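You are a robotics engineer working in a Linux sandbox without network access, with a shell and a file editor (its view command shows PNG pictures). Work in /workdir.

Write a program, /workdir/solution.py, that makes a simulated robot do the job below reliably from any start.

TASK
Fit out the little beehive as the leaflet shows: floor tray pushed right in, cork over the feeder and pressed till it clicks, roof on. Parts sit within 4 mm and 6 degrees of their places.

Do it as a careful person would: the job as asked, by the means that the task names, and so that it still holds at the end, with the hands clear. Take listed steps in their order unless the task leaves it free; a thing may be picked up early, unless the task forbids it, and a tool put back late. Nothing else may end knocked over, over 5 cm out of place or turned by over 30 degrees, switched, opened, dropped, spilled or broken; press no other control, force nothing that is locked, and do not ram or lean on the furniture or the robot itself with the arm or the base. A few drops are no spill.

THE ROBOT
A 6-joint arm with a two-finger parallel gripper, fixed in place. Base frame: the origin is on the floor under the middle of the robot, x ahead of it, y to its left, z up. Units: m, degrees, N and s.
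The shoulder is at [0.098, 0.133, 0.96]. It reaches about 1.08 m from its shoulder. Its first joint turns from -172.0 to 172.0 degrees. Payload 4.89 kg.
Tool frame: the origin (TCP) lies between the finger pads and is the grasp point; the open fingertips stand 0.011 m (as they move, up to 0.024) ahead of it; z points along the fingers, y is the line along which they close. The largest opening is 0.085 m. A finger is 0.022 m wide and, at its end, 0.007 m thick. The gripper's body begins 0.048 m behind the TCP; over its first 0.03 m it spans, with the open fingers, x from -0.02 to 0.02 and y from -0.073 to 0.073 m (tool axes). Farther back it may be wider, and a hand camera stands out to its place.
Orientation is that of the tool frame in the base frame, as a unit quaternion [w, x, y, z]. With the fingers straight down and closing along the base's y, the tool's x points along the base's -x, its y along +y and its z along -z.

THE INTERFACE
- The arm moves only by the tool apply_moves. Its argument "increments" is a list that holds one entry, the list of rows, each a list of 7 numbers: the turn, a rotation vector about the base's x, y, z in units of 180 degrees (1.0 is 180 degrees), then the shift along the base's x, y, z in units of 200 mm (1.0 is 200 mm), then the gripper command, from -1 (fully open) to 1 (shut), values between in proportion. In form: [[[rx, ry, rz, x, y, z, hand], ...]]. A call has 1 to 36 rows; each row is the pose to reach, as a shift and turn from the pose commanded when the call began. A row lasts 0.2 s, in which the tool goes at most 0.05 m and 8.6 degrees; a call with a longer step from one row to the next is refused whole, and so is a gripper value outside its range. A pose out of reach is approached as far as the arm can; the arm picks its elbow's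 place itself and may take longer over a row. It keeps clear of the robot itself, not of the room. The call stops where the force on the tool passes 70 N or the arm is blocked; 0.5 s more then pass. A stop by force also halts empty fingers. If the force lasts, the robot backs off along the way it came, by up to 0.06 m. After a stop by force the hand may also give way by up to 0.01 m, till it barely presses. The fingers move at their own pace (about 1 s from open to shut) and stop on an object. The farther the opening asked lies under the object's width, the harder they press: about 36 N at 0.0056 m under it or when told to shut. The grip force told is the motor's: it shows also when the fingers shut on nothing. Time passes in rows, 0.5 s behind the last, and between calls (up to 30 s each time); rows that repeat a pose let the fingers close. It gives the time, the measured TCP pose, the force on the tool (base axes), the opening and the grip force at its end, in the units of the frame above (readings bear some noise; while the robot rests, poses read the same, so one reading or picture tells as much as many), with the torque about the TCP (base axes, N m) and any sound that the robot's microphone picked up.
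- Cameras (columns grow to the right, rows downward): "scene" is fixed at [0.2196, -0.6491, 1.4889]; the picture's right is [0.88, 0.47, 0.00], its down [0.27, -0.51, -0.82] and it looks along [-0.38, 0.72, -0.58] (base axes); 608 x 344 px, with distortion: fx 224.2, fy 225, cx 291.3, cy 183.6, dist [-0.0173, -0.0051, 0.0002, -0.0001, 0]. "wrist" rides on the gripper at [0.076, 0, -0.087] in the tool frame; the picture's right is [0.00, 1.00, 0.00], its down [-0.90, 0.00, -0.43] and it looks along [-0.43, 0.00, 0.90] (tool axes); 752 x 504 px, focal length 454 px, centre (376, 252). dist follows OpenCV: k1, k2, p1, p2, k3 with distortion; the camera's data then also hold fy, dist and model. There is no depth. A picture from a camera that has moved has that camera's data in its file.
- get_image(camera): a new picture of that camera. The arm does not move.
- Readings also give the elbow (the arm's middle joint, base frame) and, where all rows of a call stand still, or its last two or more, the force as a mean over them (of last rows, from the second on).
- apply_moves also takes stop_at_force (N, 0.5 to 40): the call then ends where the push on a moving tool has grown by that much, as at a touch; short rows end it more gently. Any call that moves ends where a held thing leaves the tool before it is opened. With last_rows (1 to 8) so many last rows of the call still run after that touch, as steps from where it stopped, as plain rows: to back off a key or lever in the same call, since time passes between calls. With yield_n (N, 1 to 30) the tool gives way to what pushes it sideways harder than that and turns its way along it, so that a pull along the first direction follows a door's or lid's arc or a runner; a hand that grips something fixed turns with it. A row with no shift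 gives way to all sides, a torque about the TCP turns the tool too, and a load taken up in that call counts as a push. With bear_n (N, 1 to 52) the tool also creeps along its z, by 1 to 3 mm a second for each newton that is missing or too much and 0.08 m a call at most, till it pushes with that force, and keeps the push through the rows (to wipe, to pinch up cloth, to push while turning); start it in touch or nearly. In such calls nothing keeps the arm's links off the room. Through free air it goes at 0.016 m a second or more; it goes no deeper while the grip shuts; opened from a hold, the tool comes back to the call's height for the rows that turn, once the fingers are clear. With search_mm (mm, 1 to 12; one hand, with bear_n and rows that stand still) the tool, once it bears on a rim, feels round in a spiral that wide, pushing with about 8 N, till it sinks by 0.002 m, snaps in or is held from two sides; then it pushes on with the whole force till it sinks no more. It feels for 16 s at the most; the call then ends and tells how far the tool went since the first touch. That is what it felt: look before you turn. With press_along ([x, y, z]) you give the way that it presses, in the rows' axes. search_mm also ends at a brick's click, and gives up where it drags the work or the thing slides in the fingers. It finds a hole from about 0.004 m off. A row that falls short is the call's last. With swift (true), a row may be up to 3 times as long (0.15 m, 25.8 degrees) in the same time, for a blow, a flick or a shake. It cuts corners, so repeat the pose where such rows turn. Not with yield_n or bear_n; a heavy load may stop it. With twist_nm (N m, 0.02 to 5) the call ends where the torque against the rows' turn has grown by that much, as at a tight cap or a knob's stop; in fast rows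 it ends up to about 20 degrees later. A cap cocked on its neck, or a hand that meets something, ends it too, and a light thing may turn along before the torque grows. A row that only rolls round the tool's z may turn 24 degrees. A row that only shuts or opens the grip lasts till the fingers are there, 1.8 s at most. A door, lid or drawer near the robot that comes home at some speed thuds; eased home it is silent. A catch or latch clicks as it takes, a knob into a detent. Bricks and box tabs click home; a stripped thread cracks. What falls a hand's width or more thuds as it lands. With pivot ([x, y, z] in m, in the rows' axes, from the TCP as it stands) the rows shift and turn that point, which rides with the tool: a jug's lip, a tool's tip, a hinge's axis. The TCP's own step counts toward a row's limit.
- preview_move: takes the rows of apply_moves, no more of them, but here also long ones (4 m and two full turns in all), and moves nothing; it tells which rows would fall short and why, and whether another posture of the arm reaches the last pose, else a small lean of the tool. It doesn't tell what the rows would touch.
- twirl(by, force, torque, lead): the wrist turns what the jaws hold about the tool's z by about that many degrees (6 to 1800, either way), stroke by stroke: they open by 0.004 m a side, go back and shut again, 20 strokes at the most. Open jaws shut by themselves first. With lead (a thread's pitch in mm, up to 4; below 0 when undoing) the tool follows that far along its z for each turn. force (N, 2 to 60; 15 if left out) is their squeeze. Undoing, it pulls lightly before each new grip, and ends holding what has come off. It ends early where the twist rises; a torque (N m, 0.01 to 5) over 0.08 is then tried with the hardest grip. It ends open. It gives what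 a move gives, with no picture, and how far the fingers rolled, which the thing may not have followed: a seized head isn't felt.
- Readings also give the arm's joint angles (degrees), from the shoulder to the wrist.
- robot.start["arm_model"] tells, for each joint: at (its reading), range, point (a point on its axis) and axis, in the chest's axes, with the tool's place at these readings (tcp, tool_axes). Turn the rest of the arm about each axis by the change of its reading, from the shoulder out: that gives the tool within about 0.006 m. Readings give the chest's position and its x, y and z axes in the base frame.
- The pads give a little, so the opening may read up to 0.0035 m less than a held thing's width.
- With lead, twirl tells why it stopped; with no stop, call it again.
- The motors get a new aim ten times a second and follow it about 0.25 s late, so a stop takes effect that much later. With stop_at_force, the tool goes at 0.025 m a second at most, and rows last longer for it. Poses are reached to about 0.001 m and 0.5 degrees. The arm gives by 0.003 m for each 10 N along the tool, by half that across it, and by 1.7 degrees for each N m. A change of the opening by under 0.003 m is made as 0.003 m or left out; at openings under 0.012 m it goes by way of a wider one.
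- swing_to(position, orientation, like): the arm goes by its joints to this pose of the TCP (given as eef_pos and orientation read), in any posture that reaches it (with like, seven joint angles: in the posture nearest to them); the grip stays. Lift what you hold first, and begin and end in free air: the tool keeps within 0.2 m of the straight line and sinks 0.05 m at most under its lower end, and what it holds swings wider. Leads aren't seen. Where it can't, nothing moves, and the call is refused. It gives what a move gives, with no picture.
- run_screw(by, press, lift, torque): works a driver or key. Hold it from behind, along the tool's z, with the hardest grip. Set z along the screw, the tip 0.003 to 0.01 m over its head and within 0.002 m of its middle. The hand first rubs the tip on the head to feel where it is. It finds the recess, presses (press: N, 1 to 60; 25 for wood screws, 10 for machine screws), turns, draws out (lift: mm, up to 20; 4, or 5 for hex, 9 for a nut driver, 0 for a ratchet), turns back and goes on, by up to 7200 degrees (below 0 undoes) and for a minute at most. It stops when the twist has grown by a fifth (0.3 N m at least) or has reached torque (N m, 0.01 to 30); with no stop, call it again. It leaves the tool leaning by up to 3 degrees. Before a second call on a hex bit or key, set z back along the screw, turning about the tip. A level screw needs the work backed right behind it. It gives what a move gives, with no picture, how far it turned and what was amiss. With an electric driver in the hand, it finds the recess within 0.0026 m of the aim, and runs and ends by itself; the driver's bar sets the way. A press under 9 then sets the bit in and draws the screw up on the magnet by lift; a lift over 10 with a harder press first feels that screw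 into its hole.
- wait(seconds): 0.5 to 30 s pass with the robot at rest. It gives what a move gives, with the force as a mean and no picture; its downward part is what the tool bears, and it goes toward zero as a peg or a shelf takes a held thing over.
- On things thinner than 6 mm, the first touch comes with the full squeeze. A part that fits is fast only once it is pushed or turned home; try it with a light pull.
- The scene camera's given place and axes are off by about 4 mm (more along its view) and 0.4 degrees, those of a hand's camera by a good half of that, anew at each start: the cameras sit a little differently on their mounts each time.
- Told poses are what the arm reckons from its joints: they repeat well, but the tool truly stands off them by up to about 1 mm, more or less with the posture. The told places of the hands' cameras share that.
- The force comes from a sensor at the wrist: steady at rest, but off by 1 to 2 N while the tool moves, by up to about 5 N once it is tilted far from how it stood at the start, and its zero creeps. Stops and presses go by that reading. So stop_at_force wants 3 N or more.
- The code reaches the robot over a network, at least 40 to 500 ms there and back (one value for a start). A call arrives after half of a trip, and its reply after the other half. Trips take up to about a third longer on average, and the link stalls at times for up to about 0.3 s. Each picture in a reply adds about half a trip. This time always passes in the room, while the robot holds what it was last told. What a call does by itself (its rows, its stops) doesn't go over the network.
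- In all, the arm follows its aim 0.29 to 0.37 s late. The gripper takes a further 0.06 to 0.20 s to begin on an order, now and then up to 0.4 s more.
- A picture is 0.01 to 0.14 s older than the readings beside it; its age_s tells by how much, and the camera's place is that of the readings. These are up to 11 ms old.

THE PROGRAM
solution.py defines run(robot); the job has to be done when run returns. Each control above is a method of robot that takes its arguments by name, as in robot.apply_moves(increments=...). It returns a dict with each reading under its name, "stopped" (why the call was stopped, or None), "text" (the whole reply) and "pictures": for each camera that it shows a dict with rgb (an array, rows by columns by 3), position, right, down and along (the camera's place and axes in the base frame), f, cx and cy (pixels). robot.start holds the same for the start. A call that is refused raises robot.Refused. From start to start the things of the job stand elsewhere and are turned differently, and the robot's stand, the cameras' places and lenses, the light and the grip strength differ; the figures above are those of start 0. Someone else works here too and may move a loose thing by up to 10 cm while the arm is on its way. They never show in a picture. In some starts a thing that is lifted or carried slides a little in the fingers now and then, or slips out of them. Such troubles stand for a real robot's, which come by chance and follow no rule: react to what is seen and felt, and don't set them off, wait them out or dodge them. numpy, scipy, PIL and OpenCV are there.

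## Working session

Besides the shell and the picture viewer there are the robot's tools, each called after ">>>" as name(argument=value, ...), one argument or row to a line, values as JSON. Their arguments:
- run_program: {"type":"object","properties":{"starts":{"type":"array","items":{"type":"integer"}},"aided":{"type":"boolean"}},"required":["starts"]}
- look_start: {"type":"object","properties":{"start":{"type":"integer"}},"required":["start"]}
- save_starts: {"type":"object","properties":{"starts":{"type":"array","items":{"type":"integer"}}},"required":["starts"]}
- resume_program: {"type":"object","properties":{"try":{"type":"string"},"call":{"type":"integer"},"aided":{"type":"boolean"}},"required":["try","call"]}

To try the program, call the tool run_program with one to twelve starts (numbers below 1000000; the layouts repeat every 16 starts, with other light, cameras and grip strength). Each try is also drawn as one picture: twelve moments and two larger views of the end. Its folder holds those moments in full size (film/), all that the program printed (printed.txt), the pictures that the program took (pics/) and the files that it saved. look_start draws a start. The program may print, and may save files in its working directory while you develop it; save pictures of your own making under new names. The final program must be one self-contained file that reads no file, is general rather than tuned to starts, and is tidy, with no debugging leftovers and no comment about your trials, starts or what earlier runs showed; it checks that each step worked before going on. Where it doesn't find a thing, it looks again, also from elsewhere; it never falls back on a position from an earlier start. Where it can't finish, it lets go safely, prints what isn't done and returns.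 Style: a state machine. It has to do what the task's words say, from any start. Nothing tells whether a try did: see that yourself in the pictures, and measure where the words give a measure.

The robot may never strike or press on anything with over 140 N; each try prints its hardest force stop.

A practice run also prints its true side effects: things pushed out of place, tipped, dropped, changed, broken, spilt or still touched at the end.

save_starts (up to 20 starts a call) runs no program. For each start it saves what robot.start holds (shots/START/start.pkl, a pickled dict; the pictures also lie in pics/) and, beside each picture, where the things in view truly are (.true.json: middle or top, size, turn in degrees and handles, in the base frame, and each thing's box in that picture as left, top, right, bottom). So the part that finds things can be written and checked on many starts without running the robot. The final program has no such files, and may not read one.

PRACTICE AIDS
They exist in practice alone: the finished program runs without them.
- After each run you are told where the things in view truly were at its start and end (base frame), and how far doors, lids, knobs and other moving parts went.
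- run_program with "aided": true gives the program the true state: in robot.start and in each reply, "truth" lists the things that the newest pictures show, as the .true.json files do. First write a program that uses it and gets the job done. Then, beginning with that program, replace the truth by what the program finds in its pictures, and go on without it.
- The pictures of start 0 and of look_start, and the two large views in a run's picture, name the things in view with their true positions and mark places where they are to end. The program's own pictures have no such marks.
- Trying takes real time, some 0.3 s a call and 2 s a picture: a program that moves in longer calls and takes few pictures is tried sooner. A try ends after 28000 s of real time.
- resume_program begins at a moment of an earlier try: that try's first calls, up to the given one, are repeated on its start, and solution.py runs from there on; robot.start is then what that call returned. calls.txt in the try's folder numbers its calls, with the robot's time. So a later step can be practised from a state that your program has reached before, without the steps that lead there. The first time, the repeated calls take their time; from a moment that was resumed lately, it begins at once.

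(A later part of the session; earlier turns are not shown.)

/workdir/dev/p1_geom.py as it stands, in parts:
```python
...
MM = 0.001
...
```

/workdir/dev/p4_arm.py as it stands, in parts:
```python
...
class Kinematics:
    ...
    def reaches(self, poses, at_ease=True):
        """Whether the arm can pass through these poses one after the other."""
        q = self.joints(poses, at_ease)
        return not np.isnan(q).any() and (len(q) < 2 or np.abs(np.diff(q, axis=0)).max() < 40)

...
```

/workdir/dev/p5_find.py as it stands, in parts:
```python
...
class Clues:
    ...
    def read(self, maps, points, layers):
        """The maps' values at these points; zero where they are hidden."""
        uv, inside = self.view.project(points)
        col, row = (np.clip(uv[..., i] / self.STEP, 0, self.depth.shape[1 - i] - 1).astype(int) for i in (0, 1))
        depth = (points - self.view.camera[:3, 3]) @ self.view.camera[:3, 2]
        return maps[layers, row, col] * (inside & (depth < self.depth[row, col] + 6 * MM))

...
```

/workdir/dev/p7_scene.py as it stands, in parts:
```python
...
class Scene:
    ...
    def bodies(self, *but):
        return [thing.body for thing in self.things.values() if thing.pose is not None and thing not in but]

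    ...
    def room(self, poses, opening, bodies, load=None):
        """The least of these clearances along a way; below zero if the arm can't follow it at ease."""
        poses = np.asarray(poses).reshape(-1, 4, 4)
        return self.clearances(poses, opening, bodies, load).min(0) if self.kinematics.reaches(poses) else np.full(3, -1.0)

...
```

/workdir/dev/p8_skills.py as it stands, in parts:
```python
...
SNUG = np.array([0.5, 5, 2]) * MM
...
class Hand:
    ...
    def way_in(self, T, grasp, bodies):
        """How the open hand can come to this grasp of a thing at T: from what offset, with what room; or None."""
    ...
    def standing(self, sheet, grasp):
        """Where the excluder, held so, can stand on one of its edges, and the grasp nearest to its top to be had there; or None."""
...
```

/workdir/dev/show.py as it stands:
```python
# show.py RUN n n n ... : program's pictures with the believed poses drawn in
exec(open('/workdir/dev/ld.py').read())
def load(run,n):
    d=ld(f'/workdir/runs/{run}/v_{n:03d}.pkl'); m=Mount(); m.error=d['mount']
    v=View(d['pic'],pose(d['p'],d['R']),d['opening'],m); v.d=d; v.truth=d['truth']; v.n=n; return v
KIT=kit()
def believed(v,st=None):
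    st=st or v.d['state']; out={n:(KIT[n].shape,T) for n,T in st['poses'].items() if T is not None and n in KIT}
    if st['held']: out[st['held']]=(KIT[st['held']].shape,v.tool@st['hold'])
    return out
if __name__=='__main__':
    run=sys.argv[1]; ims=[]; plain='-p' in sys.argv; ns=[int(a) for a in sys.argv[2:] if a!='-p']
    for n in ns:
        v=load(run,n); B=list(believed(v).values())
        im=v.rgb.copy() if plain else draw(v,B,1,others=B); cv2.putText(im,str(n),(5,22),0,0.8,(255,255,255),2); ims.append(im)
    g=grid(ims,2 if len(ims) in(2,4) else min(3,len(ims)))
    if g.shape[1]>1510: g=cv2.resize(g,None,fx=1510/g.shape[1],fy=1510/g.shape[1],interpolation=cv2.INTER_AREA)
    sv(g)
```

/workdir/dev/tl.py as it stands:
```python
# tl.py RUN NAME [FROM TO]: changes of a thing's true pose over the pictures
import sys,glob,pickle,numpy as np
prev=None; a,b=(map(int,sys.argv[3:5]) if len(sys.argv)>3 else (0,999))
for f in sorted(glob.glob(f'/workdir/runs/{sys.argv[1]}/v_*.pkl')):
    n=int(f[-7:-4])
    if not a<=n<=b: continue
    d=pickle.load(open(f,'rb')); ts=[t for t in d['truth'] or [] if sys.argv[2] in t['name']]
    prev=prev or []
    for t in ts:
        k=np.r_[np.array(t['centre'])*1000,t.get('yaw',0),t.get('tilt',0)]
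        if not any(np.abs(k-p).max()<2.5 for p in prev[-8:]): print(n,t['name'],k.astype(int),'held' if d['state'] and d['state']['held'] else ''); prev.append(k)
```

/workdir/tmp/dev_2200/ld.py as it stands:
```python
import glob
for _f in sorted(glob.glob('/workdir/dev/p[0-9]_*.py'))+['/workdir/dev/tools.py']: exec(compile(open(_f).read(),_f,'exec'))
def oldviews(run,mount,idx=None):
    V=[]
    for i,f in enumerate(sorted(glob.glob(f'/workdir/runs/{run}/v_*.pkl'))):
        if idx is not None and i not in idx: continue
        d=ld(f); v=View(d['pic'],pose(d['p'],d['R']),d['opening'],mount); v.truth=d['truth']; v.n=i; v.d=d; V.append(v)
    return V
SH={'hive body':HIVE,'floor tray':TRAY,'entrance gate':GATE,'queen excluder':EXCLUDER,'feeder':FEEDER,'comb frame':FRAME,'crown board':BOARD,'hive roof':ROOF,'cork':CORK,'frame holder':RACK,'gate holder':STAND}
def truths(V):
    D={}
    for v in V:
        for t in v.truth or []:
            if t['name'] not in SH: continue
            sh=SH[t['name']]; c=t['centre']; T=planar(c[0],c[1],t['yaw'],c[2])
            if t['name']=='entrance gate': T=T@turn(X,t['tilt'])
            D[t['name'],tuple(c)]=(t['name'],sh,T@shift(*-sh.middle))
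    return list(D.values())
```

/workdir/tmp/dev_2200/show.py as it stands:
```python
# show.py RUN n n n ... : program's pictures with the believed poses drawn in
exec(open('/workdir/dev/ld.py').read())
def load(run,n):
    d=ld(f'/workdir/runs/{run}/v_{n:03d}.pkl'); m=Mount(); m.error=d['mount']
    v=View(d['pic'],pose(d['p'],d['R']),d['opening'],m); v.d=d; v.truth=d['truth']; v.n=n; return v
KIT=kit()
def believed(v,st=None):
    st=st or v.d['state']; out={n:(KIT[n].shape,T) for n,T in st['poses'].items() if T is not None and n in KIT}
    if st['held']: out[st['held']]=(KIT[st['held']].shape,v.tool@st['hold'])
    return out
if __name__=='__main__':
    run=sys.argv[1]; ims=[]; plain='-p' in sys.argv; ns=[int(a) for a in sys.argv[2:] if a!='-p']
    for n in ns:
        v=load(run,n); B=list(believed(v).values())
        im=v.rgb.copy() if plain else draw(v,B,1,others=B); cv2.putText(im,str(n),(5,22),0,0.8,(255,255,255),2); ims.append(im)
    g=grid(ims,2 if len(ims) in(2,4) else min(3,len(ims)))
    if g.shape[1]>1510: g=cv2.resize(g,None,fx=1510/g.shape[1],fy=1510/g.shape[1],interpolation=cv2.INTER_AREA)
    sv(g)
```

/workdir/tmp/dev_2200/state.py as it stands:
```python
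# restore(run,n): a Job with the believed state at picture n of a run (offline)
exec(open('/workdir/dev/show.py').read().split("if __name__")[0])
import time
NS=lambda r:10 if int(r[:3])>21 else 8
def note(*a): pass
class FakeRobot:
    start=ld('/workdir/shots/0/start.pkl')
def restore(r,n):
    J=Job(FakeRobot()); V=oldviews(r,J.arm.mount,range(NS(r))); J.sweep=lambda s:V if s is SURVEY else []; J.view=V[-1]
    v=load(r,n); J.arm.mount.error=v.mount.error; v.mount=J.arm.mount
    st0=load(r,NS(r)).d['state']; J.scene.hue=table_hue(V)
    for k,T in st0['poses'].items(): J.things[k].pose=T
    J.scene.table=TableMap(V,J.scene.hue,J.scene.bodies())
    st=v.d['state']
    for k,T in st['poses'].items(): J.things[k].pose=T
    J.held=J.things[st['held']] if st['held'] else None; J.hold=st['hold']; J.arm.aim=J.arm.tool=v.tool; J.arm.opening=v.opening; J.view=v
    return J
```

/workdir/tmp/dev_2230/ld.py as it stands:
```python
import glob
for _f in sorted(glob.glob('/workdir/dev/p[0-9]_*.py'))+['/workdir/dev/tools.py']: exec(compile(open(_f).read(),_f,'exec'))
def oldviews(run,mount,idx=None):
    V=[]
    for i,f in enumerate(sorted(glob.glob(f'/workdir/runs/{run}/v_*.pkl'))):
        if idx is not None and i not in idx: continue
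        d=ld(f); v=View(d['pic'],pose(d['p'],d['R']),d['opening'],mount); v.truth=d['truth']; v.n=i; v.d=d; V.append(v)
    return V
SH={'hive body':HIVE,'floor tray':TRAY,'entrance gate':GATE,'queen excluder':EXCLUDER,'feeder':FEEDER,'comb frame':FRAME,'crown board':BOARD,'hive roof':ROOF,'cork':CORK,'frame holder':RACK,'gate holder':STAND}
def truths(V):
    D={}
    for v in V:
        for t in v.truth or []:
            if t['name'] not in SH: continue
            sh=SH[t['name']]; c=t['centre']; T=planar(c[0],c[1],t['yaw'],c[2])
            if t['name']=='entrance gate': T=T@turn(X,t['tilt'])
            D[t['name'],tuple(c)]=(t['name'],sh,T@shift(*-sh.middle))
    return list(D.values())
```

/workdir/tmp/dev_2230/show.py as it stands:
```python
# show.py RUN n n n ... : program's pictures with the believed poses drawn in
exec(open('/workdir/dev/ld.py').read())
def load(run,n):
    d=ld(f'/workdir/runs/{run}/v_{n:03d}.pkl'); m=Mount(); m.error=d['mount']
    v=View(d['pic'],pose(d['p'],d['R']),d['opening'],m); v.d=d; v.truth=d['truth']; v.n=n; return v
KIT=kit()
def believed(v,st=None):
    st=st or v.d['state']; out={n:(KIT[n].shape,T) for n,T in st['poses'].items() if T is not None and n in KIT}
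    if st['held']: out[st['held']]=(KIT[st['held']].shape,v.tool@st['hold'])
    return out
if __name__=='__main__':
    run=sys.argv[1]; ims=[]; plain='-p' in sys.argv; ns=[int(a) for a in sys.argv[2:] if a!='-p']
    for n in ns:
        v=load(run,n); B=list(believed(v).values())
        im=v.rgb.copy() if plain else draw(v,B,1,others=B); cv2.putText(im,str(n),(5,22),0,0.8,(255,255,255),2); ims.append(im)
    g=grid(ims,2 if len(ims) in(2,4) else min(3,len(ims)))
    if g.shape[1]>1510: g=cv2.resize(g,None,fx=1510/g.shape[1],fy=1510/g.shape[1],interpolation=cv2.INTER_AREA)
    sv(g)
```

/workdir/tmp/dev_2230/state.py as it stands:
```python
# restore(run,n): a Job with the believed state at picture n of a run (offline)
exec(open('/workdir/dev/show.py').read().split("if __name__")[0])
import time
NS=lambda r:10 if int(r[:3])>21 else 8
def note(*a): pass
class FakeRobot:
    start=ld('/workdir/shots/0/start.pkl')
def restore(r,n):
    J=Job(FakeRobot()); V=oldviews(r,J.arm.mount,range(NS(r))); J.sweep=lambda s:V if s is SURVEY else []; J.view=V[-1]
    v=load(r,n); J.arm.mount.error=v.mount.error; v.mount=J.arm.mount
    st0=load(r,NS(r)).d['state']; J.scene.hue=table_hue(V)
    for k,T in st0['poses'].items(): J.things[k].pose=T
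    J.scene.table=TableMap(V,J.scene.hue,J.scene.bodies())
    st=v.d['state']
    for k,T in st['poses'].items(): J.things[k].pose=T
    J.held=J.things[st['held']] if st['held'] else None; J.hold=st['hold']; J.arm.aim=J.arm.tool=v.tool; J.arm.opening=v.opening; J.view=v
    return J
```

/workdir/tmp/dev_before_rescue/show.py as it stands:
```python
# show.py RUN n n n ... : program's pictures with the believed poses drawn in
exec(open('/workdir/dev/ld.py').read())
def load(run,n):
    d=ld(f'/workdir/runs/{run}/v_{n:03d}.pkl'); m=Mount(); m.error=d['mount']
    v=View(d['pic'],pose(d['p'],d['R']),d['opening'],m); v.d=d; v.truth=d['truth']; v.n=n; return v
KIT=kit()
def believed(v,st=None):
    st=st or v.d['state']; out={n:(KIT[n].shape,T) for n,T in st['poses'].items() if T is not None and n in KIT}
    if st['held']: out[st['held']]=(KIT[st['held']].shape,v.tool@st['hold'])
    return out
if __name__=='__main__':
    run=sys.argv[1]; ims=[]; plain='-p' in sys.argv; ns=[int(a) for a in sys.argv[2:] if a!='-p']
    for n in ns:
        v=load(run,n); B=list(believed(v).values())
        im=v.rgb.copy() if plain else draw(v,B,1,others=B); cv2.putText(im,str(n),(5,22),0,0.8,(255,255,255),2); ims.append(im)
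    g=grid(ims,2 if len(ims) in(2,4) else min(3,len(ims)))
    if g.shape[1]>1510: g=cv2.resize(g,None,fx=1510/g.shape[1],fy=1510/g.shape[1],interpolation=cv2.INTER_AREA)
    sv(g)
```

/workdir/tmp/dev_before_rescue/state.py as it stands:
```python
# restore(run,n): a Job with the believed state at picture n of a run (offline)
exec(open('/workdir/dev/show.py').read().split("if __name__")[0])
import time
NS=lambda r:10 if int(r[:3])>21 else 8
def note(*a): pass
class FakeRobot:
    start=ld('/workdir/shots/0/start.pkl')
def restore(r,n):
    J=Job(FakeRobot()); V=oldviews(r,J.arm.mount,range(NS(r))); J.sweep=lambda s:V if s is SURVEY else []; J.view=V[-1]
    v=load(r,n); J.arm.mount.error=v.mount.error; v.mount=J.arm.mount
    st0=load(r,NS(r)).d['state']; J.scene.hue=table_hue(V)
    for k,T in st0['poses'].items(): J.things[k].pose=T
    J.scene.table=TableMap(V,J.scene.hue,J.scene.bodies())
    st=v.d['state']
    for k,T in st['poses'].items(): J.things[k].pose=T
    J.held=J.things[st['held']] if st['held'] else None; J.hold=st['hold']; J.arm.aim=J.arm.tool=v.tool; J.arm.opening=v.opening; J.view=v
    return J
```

>>> run_program(
  starts=[127,135,136,137,138,139,140,141,142,143,144,145],
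  aided=true,
)

```text
start 127: the program ran to its end; ended at 895 s after 368 calls; force stops 0; side effects: none; picture: runs/040_start127/film.png
truly, at the start (base frame, m): hive body middle [0.678, 0.178, 0.813], turned 130.0 degrees; floor tray middle [0.47, 0.33, 0.754], turned -105.0 degrees; entrance gate middle [1.032, -0.191, 0.745], turned 63.0 degrees; queen excluder middle [0.877, -0.116, 0.803], turned -42.0 degrees; feeder middle [0.316, 0.456, 0.792], turned -31.0 degrees; comb frame middle [0.751, -0.001, 0.798], turned -42.0 degrees; comb frame middle [0.782, -0.029, 0.798], turned -42.0 degrees; comb frame middle [0.813, -0.058, 0.798], turned -42.0 degrees; comb frame middle [0.844, -0.086, 0.798], turned -42.0 degrees; crown board middle [0.591, 0.493, 0.751], turned -48.0 degrees; hive roof middle [1.103, 0.057, 0.778], turned -137.0 degrees; frame holder middle [0.814, -0.058, 0.754], turned -42.0 degrees
truly, at the end (base frame, m): hive body middle [0.693, 0.196, 0.813], turned 70.0 degrees; floor tray middle [0.671, 0.178, 0.762], turned 70.0 degrees; hive roof middle [0.678, 0.201, 0.908], turned -109.0 degrees
The hive is fitted out.

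start 135: the program ran to its end; ended at 676 s after 327 calls; force stops 0; side effects: none; picture: runs/040_start135/film.png
truly, at the start (base frame, m): hive body middle [0.574, 0.202, 0.813], turned 69.0 degrees; floor tray middle [0.309, 0.388, 0.754], turned 98.0 degrees; entrance gate middle [0.836, -0.215, 0.745], turned 54.0 degrees; queen excluder middle [0.774, -0.074, 0.803], turned -45.0 degrees; feeder middle [0.202, 0.518, 0.792], turned 124.0 degrees; comb frame middle [0.654, 0.046, 0.798], turned -45.0 degrees; comb frame middle [0.684, 0.016, 0.798], turned -45.0 degrees; comb frame middle [0.713, -0.013, 0.798], turned -45.0 degrees; comb frame middle [0.743, -0.043, 0.798], turned -45.0 degrees; crown board middle [0.485, 0.499, 0.751], turned -36.0 degrees; hive roof middle [0.855, 0.084, 0.778], turned -44.0 degrees; cork middle [0.943, -0.086, 0.75], turned 158.0 degrees; frame holder middle [0.714, -0.014, 0.754], turned -45.0 degrees
truly, at the end (base frame, m): hive body middle [0.595, 0.235, 0.813], turned 69.0 degrees; floor tray middle [0.572, 0.218, 0.762], turned 69.0 degrees; entrance gate middle [0.639, 0.163, 0.802], turned 70.0 degrees; hive roof middle [0.582, 0.241, 0.908], turned -111.0 degrees; frame holder middle [0.715, -0.014, 0.754], turned -45.0 degrees; leaflet middle [0.779, 0.488, 0.873], turned -46.0 degrees
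The hive is fitted out.

start 136: the program ran to its end; ended at 915 s after 386 calls; force stops 0; side effects: none; picture: runs/040_start136/film.png
truly, at the start (base frame, m): hive body middle [0.512, 0.167, 0.813], turned -130.0 degrees; floor tray middle [0.335, 0.323, 0.754], turned 163.0 degrees; entrance gate middle [0.821, -0.231, 0.751], turned -64.0 degrees; queen excluder middle [0.702, -0.132, 0.803], turned -54.0 degrees; feeder middle [0.214, 0.47, 0.792], turned -51.0 degrees; comb frame middle [0.602, 0.006, 0.798], turned -54.0 degrees; comb frame middle [0.627, -0.028, 0.798], turned -54.0 degrees; comb frame middle [0.651, -0.062, 0.798], turned -54.0 degrees; comb frame middle [0.676, -0.096, 0.798], turned -54.0 degrees; crown board middle [0.48, 0.466, 0.751], turned -40.0 degrees; hive roof middle [0.839, 0.064, 0.778], turned -43.0 degrees; cork middle [0.723, -0.221, 0.75], turned 133.0 degrees; frame holder middle [0.652, -0.063, 0.754], turned -54.0 degrees; gate holder middle [0.806, -0.19, 0.753], turned 34.0 degrees
truly, at the end (base frame, m): hive body middle [0.573, 0.194, 0.813], turned 65.0 degrees; floor tray middle [0.548, 0.179, 0.762], turned 65.0 degrees; entrance gate middle [0.611, 0.118, 0.802], turned 66.0 degrees; hive roof middle [0.558, 0.2, 0.908], turned -114.0 degrees; leaflet middle [0.793, 0.449, 0.873], turned -44.0 degrees
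While trying to put the cork in: the fingers missed the cork.
The hive is fitted out.

start 137: the program ran to its end; ended at 682 s after 312 calls; force stops 0; side effects: none; picture: runs/040_start137/film.png
truly, at the start (base frame, m): hive body middle [0.673, 0.188, 0.813], turned 74.0 degrees; floor tray middle [0.4, 0.324, 0.754], turned -79.0 degrees; entrance gate middle [1.047, -0.279, 0.745], turned 134.0 degrees; queen excluder middle [0.838, -0.134, 0.803], turned -42.0 degrees; feeder middle [0.392, 0.581, 0.792], turned -102.0 degrees; comb frame middle [0.71, -0.021, 0.798], turned -42.0 degrees; comb frame middle [0.742, -0.049, 0.798], turned -42.0 degrees; comb frame middle [0.773, -0.077, 0.798], turned -42.0 degrees; comb frame middle [0.805, -0.105, 0.798], turned -42.0 degrees; crown board middle [0.63, 0.507, 0.751], turned 52.0 degrees; hive roof middle [0.951, 0.01, 0.778], turned -41.0 degrees; cork middle [0.77, -0.224, 0.75], turned -168.0 degrees
truly, at the end (base frame, m): hive body middle [0.673, 0.188, 0.813], turned 74.0 degrees; floor tray middle [0.652, 0.169, 0.762], turned 74.0 degrees; hive roof middle [0.659, 0.191, 0.908], turned -106.0 degrees
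The hive is fitted out.

start 138: the program ran to its end; ended at 661 s after 320 calls; force stops 0; side effects: none; picture: runs/040_start138/film.png
truly, at the start (base frame, m): hive body middle [0.664, 0.239, 0.813], turned -148.0 degrees; floor tray middle [0.37, 0.413, 0.754], turned 82.0 degrees; entrance gate middle [0.939, -0.197, 0.745], turned 45.0 degrees; queen excluder middle [0.806, -0.08, 0.803], turned -46.0 degrees; comb frame middle [0.688, 0.042, 0.798], turned -46.0 degrees; comb frame middle [0.717, 0.012, 0.798], turned -46.0 degrees; comb frame middle [0.746, -0.018, 0.798], turned -46.0 degrees; comb frame middle [0.776, -0.048, 0.798], turned -46.0 degrees; crown board middle [0.552, 0.514, 0.751], turned -49.0 degrees; hive roof middle [1.028, 0.071, 0.778], turned -117.0 degrees; cork middle [0.859, -0.144, 0.75], turned 111.0 degrees
truly, at the end (base frame, m): hive body middle [0.675, 0.208, 0.813], turned -28.0 degrees; entrance gate middle [0.597, 0.173, 0.802], turned -28.0 degrees; hive roof middle [0.682, 0.221, 0.908], turned -28.0 degrees; leaflet middle [0.889, 0.467, 0.873], turned -51.0 degrees
The hive is fitted out.

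start 139: the program ran to its end; ended at 581 s after 219 calls; force stops 0; side effects: none; picture: runs/040_start139/film.png
truly, at the start (base frame, m): hive body middle [0.59, 0.199, 0.813], turned 54.0 degrees; floor tray middle [0.309, 0.296, 0.754], turned -41.0 degrees; entrance gate middle [0.885, -0.299, 0.745], turned -120.0 degrees; queen excluder middle [0.774, -0.145, 0.803], turned -45.0 degrees; feeder middle [0.225, 0.548, 0.792], turned -46.0 degrees; comb frame middle [0.654, -0.025, 0.798], turned -45.0 degrees; comb frame middle [0.684, -0.054, 0.798], turned -45.0 degrees; comb frame middle [0.713, -0.084, 0.798], turned -45.0 degrees; comb frame middle [0.743, -0.114, 0.798], turned -45.0 degrees; crown board middle [0.437, 0.557, 0.751], turned 130.0 degrees; hive roof middle [0.837, 0.048, 0.778], turned -43.0 degrees; cork middle [0.684, -0.209, 0.75], turned 163.0 degrees
truly, at the end (base frame, m): hive body middle [0.596, 0.215, 0.813], turned 69.0 degrees; floor tray middle [0.573, 0.198, 0.762], turned 69.0 degrees; entrance gate middle [0.639, 0.141, 0.802], turned 69.0 degrees; queen excluder middle [0.795, -0.025, 0.777], turned 47.0 degrees; feeder middle [0.225, 0.548, 0.792], turned -46.0 degrees; comb frame middle [0.654, -0.025, 0.798], turned -45.0 degrees; comb frame middle [0.684, -0.055, 0.798], turned -45.0 degrees; comb frame middle [0.714, -0.085, 0.798], turned -45.0 degrees; comb frame middle [0.743, -0.114, 0.798], turned -45.0 degrees; crown board middle [0.437, 0.557, 0.751], turned 130.0 degrees; hive roof middle [0.837, 0.048, 0.778], turned -43.0 degrees; cork middle [0.684, -0.209, 0.75], turned 163.0 degrees; leaflet middle [0.814, 0.439, 0.873], turned -44.0 degrees
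While trying to put the excluder in: the excluder slipped out of the fingers.
While trying to put the excluder in: the excluder can't be taken.
While trying to put the excluder in: the excluder can't be taken.
While trying to put the excluder in: the excluder can't be taken.
While trying to put the excluder in: the excluder can't be taken.
While trying to put the excluder in: the excluder can't be taken.
While trying to put the excluder in: the excluder can't be taken.
While trying to put the excluder in: the excluder can't be taken.
While trying to put the excluder in: the excluder can't be taken.
While trying to put the excluder in: the excluder can't be taken.
While trying to put the excluder in: the excluder can't be taken.
While trying to put the excluder in: the excluder can't be taken.
Not done: put the excluder in; put the feeder in; put the frame 1 in; put the frame 2 in; put the frame 3 in; put the frame 4 in; put the crown board in; put the cork in; press the cork till it clicks; put the roof on; check the hive.

start 140: the program ran to its end; ended at 681 s after 323 calls; force stops 0; side effects: none; picture: runs/040_start140/film.png
truly, at the start (base frame, m): hive body middle [0.58, 0.308, 0.813], turned -43.0 degrees; floor tray middle [0.393, 0.511, 0.754], turned -36.0 degrees; entrance gate middle [0.674, 0.025, 0.745], turned -62.0 degrees; queen excluder middle [0.81, 0.032, 0.803], turned -45.0 degrees; feeder middle [0.314, 0.706, 0.792], turned -21.0 degrees; comb frame middle [0.689, 0.152, 0.798], turned -45.0 degrees; comb frame middle [0.719, 0.122, 0.798], turned -45.0 degrees; comb frame middle [0.749, 0.093, 0.798], turned -45.0 degrees; comb frame middle [0.779, 0.063, 0.798], turned -45.0 degrees; crown board middle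 [0.51, 0.618, 0.751], turned -40.0 degrees; hive roof middle [0.919, 0.209, 0.778], turned -49.0 degrees; cork middle [0.928, -0.121, 0.75], turned -112.0 degrees; frame holder middle [0.75, 0.092, 0.754], turned -45.0 degrees
truly, at the end (base frame, m): hive body middle [0.589, 0.309, 0.813], turned -43.0 degrees; entrance gate middle [0.505, 0.295, 0.802], turned -43.0 degrees; hive roof middle [0.599, 0.32, 0.908], turned -43.0 degrees; leaflet middle [0.895, 0.542, 0.873], turned -47.0 degrees; frame holder middle [0.75, 0.092, 0.754], turned -45.0 degrees
The hive is fitted out.

start 141: the program ran to its end; ended at 691 s after 316 calls; force stops 0; side effects: none; picture: runs/040_start141/film.png
truly, at the start (base frame, m): hive body middle [0.557, 0.288, 0.813], turned 65.0 degrees; floor tray middle [0.342, 0.45, 0.754], turned -51.0 degrees; entrance gate middle [0.613, -0.063, 0.745], turned 10.0 degrees; queen excluder middle [0.739, -0.039, 0.803], turned -45.0 degrees; feeder middle [0.241, 0.351, 0.792], turned 56.0 degrees; comb frame middle [0.619, 0.081, 0.798], turned -45.0 degrees; comb frame middle [0.648, 0.052, 0.798], turned -45.0 degrees; comb frame middle [0.678, 0.022, 0.798], turned -45.0 degrees; comb frame middle [0.708, -0.008, 0.798], turned -45.0 degrees; crown board middle [0.44, 0.66, 0.751], turned -53.0 degrees; hive roof middle [0.923, 0.043, 0.778], turned -55.0 degrees; cork middle [0.862, -0.132, 0.75], turned 45.0 degrees; frame holder middle [0.679, 0.021, 0.754], turned -45.0 degrees; gate holder middle [0.817, -0.074, 0.753], turned 45.0 degrees
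truly, at the end (base frame, m): hive body middle [0.556, 0.318, 0.813], turned 80.0 degrees; floor tray middle [0.536, 0.297, 0.762], turned 80.0 degrees; hive roof middle [0.542, 0.32, 0.908], turned -100.0 degrees; leaflet middle [0.777, 0.48, 0.873], turned -46.0 degrees
The hive is fitted out.

start 142: the program ran to its end; ended at 964 s after 395 calls; force stops 0; side effects: none; picture: runs/040_start142/film.png
truly, at the start (base frame, m): hive body middle [0.64, 0.191, 0.813], turned 52.0 degrees; floor tray middle [0.413, 0.349, 0.754], turned -42.0 degrees; entrance gate middle [0.651, -0.091, 0.745], turned -76.0 degrees; queen excluder middle [0.795, -0.095, 0.803], turned -52.0 degrees; feeder middle [0.35, 0.581, 0.792], turned 48.0 degrees; comb frame middle [0.69, 0.039, 0.798], turned -52.0 degrees; comb frame middle [0.716, 0.006, 0.798], turned -52.0 degrees; comb frame middle [0.742, -0.027, 0.798], turned -52.0 degrees; comb frame middle [0.768, -0.06, 0.798], turned -52.0 degrees; crown board middle [0.509, 0.465, 0.751], turned -43.0 degrees; hive roof middle [0.966, 0.019, 0.778], turned -45.0 degrees; cork middle [0.878, -0.274, 0.75], turned 133.0 degrees
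truly, at the end (base frame, m): hive body middle [0.635, 0.214, 0.813], turned 67.0 degrees; floor tray middle [0.611, 0.198, 0.762], turned 67.0 degrees; hive roof middle [0.621, 0.22, 0.908], turned -113.0 degrees
While trying to put the gate in: the gate slipped out of the fingers.
While trying to put the frame 4 in: the frame 4 slipped out of the fingers.
The hive is fitted out.

start 143: the program ran to its end; ended at 780 s after 352 calls; force stops 0; side effects: none; picture: runs/040_start143/film.png
truly, at the start (base frame, m): hive body middle [0.678, 0.178, 0.813], turned 130.0 degrees; floor tray middle [0.47, 0.33, 0.754], turned -105.0 degrees; entrance gate middle [1.032, -0.19, 0.745], turned 63.0 degrees; queen excluder middle [0.877, -0.116, 0.803], turned -42.0 degrees; feeder middle [0.316, 0.456, 0.792], turned -31.0 degrees; comb frame middle [0.751, -0.001, 0.798], turned -42.0 degrees; comb frame middle [0.782, -0.029, 0.798], turned -42.0 degrees; comb frame middle [0.813, -0.058, 0.798], turned -42.0 degrees; comb frame middle [0.844, -0.086, 0.798], turned -42.0 degrees; crown board middle [0.591, 0.493, 0.751], turned -48.0 degrees; hive roof middle [1.103, 0.058, 0.778], turned -137.0 degrees; cork middle [0.953, -0.279, 0.75], turned -34.0 degrees; frame holder middle [0.814, -0.058, 0.754], turned -42.0 degrees
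truly, at the end (base frame, m): hive body middle [0.693, 0.196, 0.813], turned 70.0 degrees; floor tray middle [0.669, 0.179, 0.762], turned 70.0 degrees; hive roof middle [0.679, 0.201, 0.908], turned -110.0 degrees
The hive is fitted out.

start 144: the program ran to its end; ended at 917 s after 390 calls; force stops 0; side effects: none; picture: runs/040_start144/film.png
truly, at the start (base frame, m): hive body middle [0.678, 0.341, 0.813], turned -145.0 degrees; floor tray middle [0.457, 0.458, 0.754], turned -175.0 degrees; entrance gate middle [1.038, 0.057, 0.745], turned 47.0 degrees; queen excluder middle [0.81, 0.032, 0.803], turned -45.0 degrees; feeder middle [0.299, 0.606, 0.792], turned 149.0 degrees; comb frame middle [0.689, 0.152, 0.798], turned -45.0 degrees; comb frame middle [0.719, 0.122, 0.798], turned -45.0 degrees; comb frame middle [0.749, 0.093, 0.798], turned -45.0 degrees; comb frame middle [0.779, 0.063, 0.798], turned -45.0 degrees; crown board middle [0.529, 0.697, 0.751], turned 134.0 degrees; hive roof middle [0.908, 0.194, 0.778], turned 137.0 degrees; cork middle [0.852, -0.119, 0.75], turned 36.0 degrees; frame holder middle [0.75, 0.092, 0.754], turned -45.0 degrees; gate holder middle [0.887, -0.004, 0.753], turned 45.0 degrees
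truly, at the end (base frame, m): hive body middle [0.694, 0.374, 0.813], turned 65.0 degrees; floor tray middle [0.669, 0.359, 0.762], turned 65.0 degrees; hive roof middle [0.68, 0.38, 0.908], turned 65.0 degrees; frame holder middle [0.75, 0.092, 0.754], turned -45.0 degrees
While trying to put the gate in: the fingers missed the gate.
The hive is fitted out.

start 145: the program ran to its end; ended at 727 s after 342 calls; force stops 0; side effects: none; picture: runs/040_start145/film.png
truly, at the start (base frame, m): hive body middle [0.69, 0.246, 0.813], turned -42.0 degrees; floor tray middle [0.418, 0.422, 0.754], turned -82.0 degrees; entrance gate middle [0.957, -0.17, 0.745], turned 42.0 degrees; queen excluder middle [0.874, -0.048, 0.803], turned -43.0 degrees; feeder middle [0.292, 0.615, 0.792], turned 101.0 degrees; comb frame middle [0.75, 0.067, 0.798], turned -43.0 degrees; comb frame middle [0.78, 0.039, 0.798], turned -43.0 degrees; comb frame middle [0.811, 0.01, 0.798], turned -43.0 degrees; comb frame middle [0.842, -0.018, 0.798], turned -43.0 degrees; crown board middle [0.587, 0.533, 0.751], turned -45.0 degrees; hive roof middle [0.972, 0.12, 0.778], turned -44.0 degrees; cork middle [1.065, -0.104, 0.75], turned 36.0 degrees; frame holder middle [0.812, 0.01, 0.754], turned -43.0 degrees
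truly, at the end (base frame, m): hive body middle [0.69, 0.245, 0.813], turned -42.0 degrees; floor tray middle [0.682, 0.273, 0.762], turned -42.0 degrees; entrance gate middle [0.606, 0.231, 0.802], turned -42.0 degrees; hive roof middle [0.7, 0.256, 0.908], turned -42.0 degrees; leaflet middle [0.847, 0.584, 0.873], turned -52.0 degrees
The hive is fitted out.
```

```bash
cd /workdir; python3 dev/judge.py 040 | awk 'NF>2' | cut -c1-200; sed -n '/STATE put the excluder/,/can.t be taken/p' runs/040_start139/log.txt | head -40 | cut -c1-170; python3 dev/tl.py 040_start139 excl; for r in 031 033 036 039 040; do cat runs/${r}_*/printed.txt | grep -o "the [a-z ]*[0-9]* slipped"; done | sort | uniq -c
```

```text
040_start139 7 luder [-198 -287  -44] -22/51 eeder [ 97 451 -26] 65/0 board [ 262  256 -139] 61/0 roof [ -70 -300 -130] 68/0 cork [-445 -249 -139] 0/0
040_start145 11 eeder [-2 -1  0] 0/0
#138 v44 t361 STATE put the excluder in
#138 v44 t361 grasp excluder [0.0 7.0 119.4|127.3 -127.3 0.0] 0 [ 0.   -0.    0.09]
#141 v45 t368 refit rack [-0.3 0.2 0.4|-0.1 -0.1 0.1] 0.6674 103
#141 v45 t368 refit excluder [2.4 0.1 -0.5|0.0 -0.0 0.0] 0.7387 271
#142 v45 t370 settle 0 [0.12  0.101 0.238]
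#143 v46 t370 near 0.6821 224
#145 v46 t375 grip excluder 0.0041 31 [-0.63  1.64  0.49]
#145 v46 t375 draw out [0.0 0.0 40.0|0.0 0.0 0.0]
#147 v47 t378 hold excluder 0.9523 168 [-0.4 0.3 -0.6|-0.9 0.1 0.0]
#147 v47 t378 sight 251.6
#148 v47 t382    reply stopped in row 16: the held thing left the tool; the commanded pose is now the measured one [-0.6  0.8 -0.1] 
#148 v47 t382 TROUBLE the excluder slipped out of the fingers
#149 v47 t387 STATE put the excluder in
#158 v51 t402 refit hive [-0.1 -0.3 0.2|-0.0 -0.0 -0.4] 0.712 1340
#158 v51 t402 refit roof [0.6 -0.6 -0.4|0.0 0.0 0.0] 0.7684 1074
#158 v51 t402 refit rack [0.5 -0.6 -0.2|0.0 0.0 0.1] 0.6137 675
#158 v51 t402 refit gate holder [0.6 0.9 0.1|-0.1 0.0 0.1] 0.6767 398
#158 v51 t402 anyhow excluder 0.8453 [763.0 -54.8 741.0|-19.4 48.9 42.6] 0.6338 981 0.4726 -0.00145
#158 v51 t402 proof 0.8453 [763.0 -54.8 741.0|-19.4 48.9 42.6] 0.6338 981 0.4726 -0.00145
#164 v54 t428 refit hive [-0.0 -0.0 0.0|-0.0 0.0 -0.0] 0.7091 1403
#164 v54 t428 refit roof [0.0 0.1 -0.1|0.0 -0.0 -0.0] 0.7544 1571
#164 v54 t428 refit rack [-0.0 -0.3 0.1|0.0 0.0 -0.0] 0.6033 1035
#164 v54 t428 refit gate holder [-0.1 -0.1 0.1|0.0 -0.0 -0.0] 0.6422 769
#164 v54 t428 refit cork [0.9 0.2 0.2|-0.0 -0.0 -0.2] 0.6772 72
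#164 v54 t428 anyhow excluder 0.9897 [763.2 -54.8 741.6|-19.3 48.7 42.8] 0.596 1937 0.8114 -0.0009972
#164 v54 t428 proof 0.9897 [763.2 -54.8 741.6|-19.3 48.7 42.8] 0.596 1937 0.8114 -0.0009972
#164 v54 t428 found excluder [763.2 -54.8 741.6|-19.3 48.7 42.8]
#168 v56 t462 refit hive [-0.0 -0.1 0.0|0.0 0.0 0.0] 0.7515 1102
#168 v56 t462 TROUBLE the excluder can't be taken
#169 v56 t467 STATE put the excluder in
#173 v58 t473 refit hive [-0.0 -0.2 -0.3|-0.0 0.0 0.0] 0.7618 1096
#173 v58 t473 TROUBLE the excluder can't be taken
#174 v58 t478 STATE put the excluder in
#178 v60 t485 refit hive [0.1 0.0 -0.1|-0.0 -0.0 0.0] 0.7591 1101
#178 v60 t485 TROUBLE the excluder can't be taken
#179 v60 t489 STATE put the excluder in
#183 v62 t496 refit hive [-0.1 -0.0 0.2|-0.0 0.0 -0.0] 0.7439 1090
#183 v62 t496 TROUBLE the excluder can't be taken
#184 v62 t501 STATE put the excluder in
#188 v64 t507 refit hive [-0.0 0.2 -0.0|0.0 -0.0 0.0] 0.7517 1097
0 queen excluder [ 774 -145  803  -45    2] 
47 queen excluder [ 775 -146  844  -45    0] held
48 queen excluder [795 -25 777  47  51] 
      4 the crown board slipped
      2 the excluder slipped
      1 the feeder slipped
      2 the floor tray slipped
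      1 the frame 1 slipped
      3 the frame 2 slipped
      1 the frame 3 slipped
      8 the frame 4 slipped
      1 the gate slipped
      3 the roof slipped
```

```bash
cd /workdir; n=$(grep -m1 "found excl" runs/040_start139/log.txt | sed 's/.* v\([0-9]*\) .*/\1/'); python3 dev/show.py 040_start139 $((n-3)) $((n-2)) $((n-1)) $n -p
```

```text
(no output)
```

View /workdir/tmp/o.png

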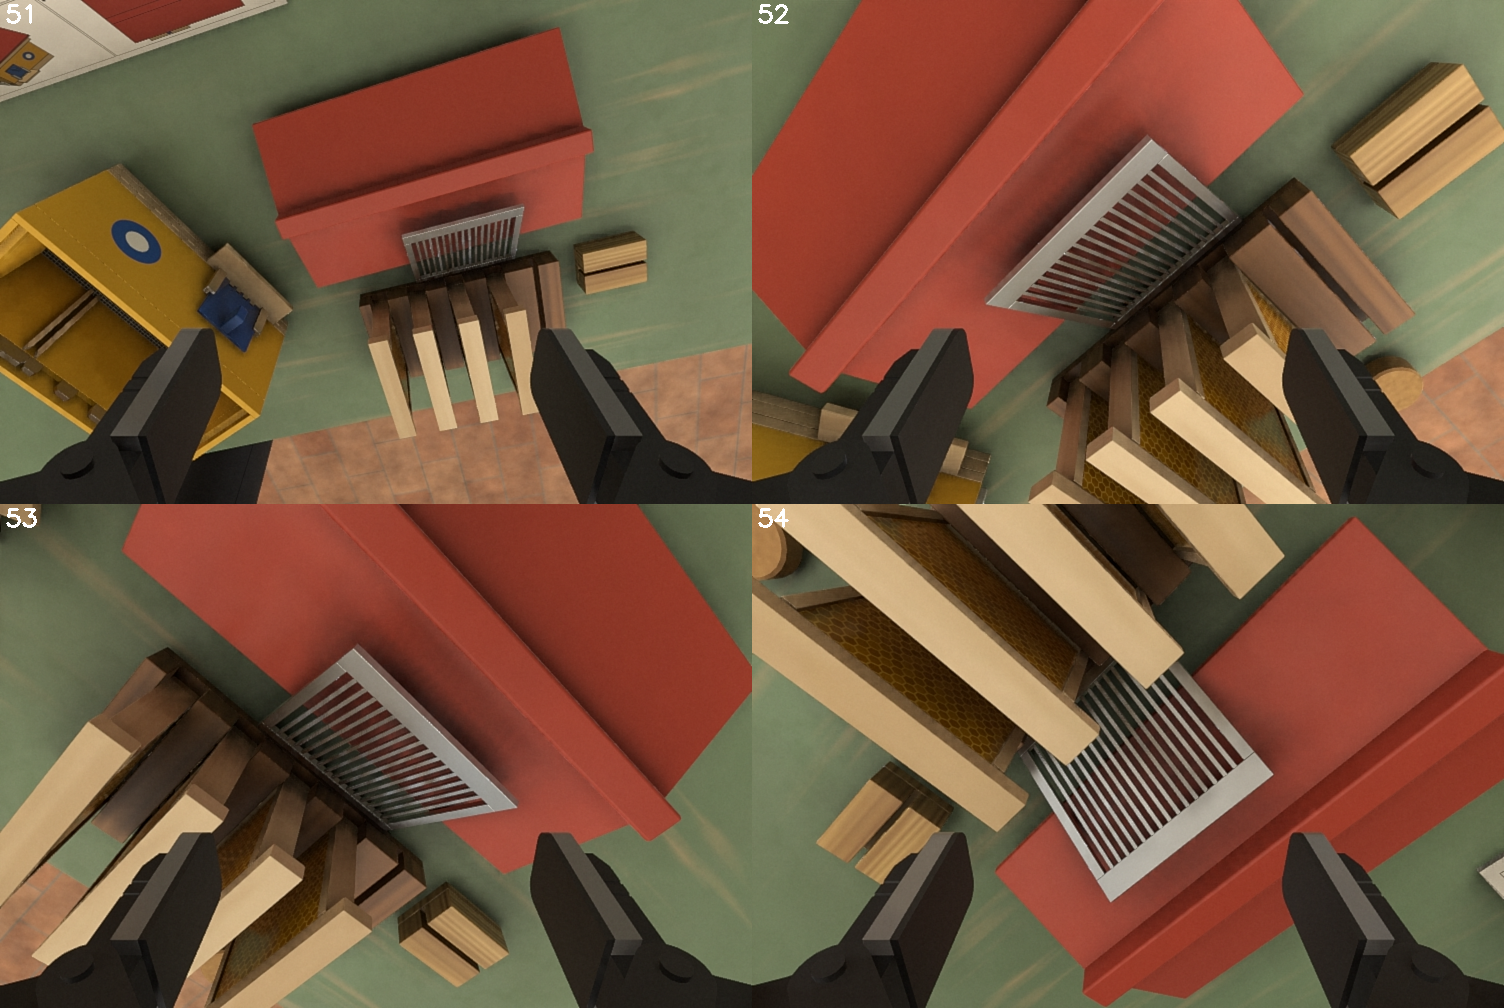

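```bash
cd /workdir; cat > tmp/x1.py <<'EOF'
exec(open('/workdir/dev/state.py').read())
np.set_printoptions(precision=1,suppress=True,linewidth=160)
J=restore('040_start139',56); s=J.things['excluder']; s.holder=None
T=s.pose; bodies=J.scene.bodies(s)+[(s.shape,T)]
rows=[]
for g in s.lays[0].grasps:
    at=T@g.entry
    if J.arm.kinematics.reaches([at]):
        r=J.scene.room([at],g.opening,bodies); r2=J.scene.room([at],g.width+2*MM,bodies[:-1])[0]
        rows.append((min((r-SNUG).min(),r2),r*1000,r2*1000,g))
rows.sort(key=lambda r:-r[0])
print(len(s.lays[0].grasps),len(rows))
for m,r,r2,g in rows[:14]: print('%.1f'%(m*1000),r,'%.1f'%r2,'cost %.1f'%g.cost,g.entry[:3,3]*1000,(T@g.entry)[:3,2], J.way_in(T,g,bodies) is not None, J.standing(s,g) is not None)
EOF
python3 tmp/x1.py; sed -n '/^def hand_spheres/,/^$/p;/^def tip_ahead/,/^$/p' dev/p*.py; sed -n '/^EXCLUDER/,/^FEEDER/p;/^ROOF/,/^$/p' dev/p2_parts.py | head -30
```

```text
696 66
-2.0 [  -1.5    6.2 1000. ] 6.0 cost 3.4 [ -7.7 -43.5 116.5] [-0.3 -0.3 -0.9] False True
-2.0 [  -1.5    6.2 1000. ] 6.0 cost 3.4 [ -7.7 -43.5 116.5] [-0.3 -0.3 -0.9] False True
-2.5 [  -2.     6.6 1000. ] 5.5 cost 3.1 [ -7.7 -21.8 116.5] [-0.3 -0.3 -0.9] False True
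-2.5 [  -2.     6.6 1000. ] 5.5 cost 3.1 [ -7.7 -21.8 116.5] [-0.3 -0.3 -0.9] False True
-2.9 [  -2.4    4.9 1000. ] 2.6 cost 3.5 [ -7.7  16.7 119. ] [-0.5  0.  -0.9] False True
-2.9 [  -2.4    4.9 1000. ] 2.6 cost 3.5 [ -7.7  16.7 119. ] [-0.5  0.  -0.9] False True
-2.9 [  -2.4    7.  1000. ] 5.0 cost 2.8 [ -7.7   0.  116.5] [-0.3 -0.3 -0.9] False True
-2.9 [  -2.4    7.  1000. ] 5.0 cost 2.8 [ -7.7   0.  116.5] [-0.3 -0.3 -0.9] False True
-3.1 [  -2.6    5.4 1000. ] 2.8 cost 3.2 [ -7.7   5.  119. ] [-0.  -0.5 -0.9] False True
-3.1 [  -2.6    5.4 1000. ] 2.8 cost 3.2 [ -7.7   5.  119. ] [-0.  -0.5 -0.9] False True
-3.3 [  -2.8    4.5 1000. ] 3.1 cost 3.2 [ -7.7  -5.  119. ] [-0.5  0.  -0.9] False True
-3.3 [  -2.8    4.5 1000. ] 3.1 cost 3.2 [ -7.7  -5.  119. ] [-0.5  0.  -0.9] False True
-3.4 [  -2.9    5.  1000. ] 3.3 cost 3.5 [ -7.7 -16.7 119. ] [-0.  -0.5 -0.9] False True
-3.4 [  -2.9    5.  1000. ] 3.3 cost 3.5 [ -7.7 -16.7 119. ] [-0.  -0.5 -0.9] False True
def tip_ahead(opening):
    """How far the fingertips stand ahead of the TCP."""
    return 0.011 + np.sqrt(0.0575 ** 2 - (opening / 2 - 0.0055) ** 2) - 0.044

def hand_spheres(opening):
    """Spheres (x, y, z, radius) that fill the hand and its camera, in the tool frame; the fingers' come first."""
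    y, z = opening / 2 / MM, tip_ahead(opening) / MM
    rows = []
    for s in (-1, 1):
        rows += [(x, s * (y + 3.7), z - d, 3.7) for x in both(7.5) for d in (3.5, 10, 17, 25, 33)]
        rows += [(x, s * (y + out), z - d, r) for x in both(3.5)
                 for out, d, r in ((3.7, 3.5, 3.7), (9.5, 10, 3.8), (8.8, 17, 6), (10, 25, 7.5), (12, 33, 8.5))]
    for s in (-1, 1):
        rows += [(x, s * (y + 10), z - 44, 8) for x in (-11, 0, 11)]
        rows += [(x, s * a, e, 8) for x in (-5, 5) for a, e in np.linspace(*outer_link(opening), 4)]
        rows += [(0, s * (y / 2 + 8), -64, 19), (0, s * 26, -90, 24)]
    rows += [(0, 0, -68, 20), (0, 0, -95, 33), (0, 0, -125, 39), (0, 0, -160, 42), (0, 0, -195, 42), (0, 0, -260, 43),
             (82, 0, -100, 33), (48, 0, -120, 20)]
    return np.array(rows) * MM

EXCLUDER = Shape("steel", [box(both(2), both(55.5), (97, 111)), box(both(2), both(49.5), (0, 6)),
                  box(both(2), (-55.5, -49.5), (0, 97)), box(both(2), (49.5, 55.5), (0, 97)),
                  box(both(0.3), both(49.5), (6, 97), drawn=False)], 3,
                 [(np.linspace((-0.8, y, z), (0.8, y, z), count), normal)
                  for y in both(55.5) for z, count, normal in ((0, 12, np.sign(y) * Y), (111, 24, Z))])
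EXCLUDER_ENDS = (EXCLUDER.points[:, 2] > 0.11) & (np.abs(EXCLUDER.tangents[:, 0]) > 0.9)
FEEDER = Shape("green", [box((24.5 * s, 27.5 * s), both(54.5), (0, 104)) for s in (-1, 1)]
ROOF = Shape("red", [prism([(-88, 30), (-86.5, 25), (86.5, 25), (88, 30), (0, 62)], 0, both(138)),
              box(both(138), both(9.7), (50, 76)), box(both(130), both(76), (0, 25), drawn=False)], 5)
STAND = Shape("cork", [box((2.5 * s, 25 * s), both(32), (0, 26)) for s in (-1, 1)]
              + [box(both(2.5), both(32), (0, 6), drawn=False)], 4)
```

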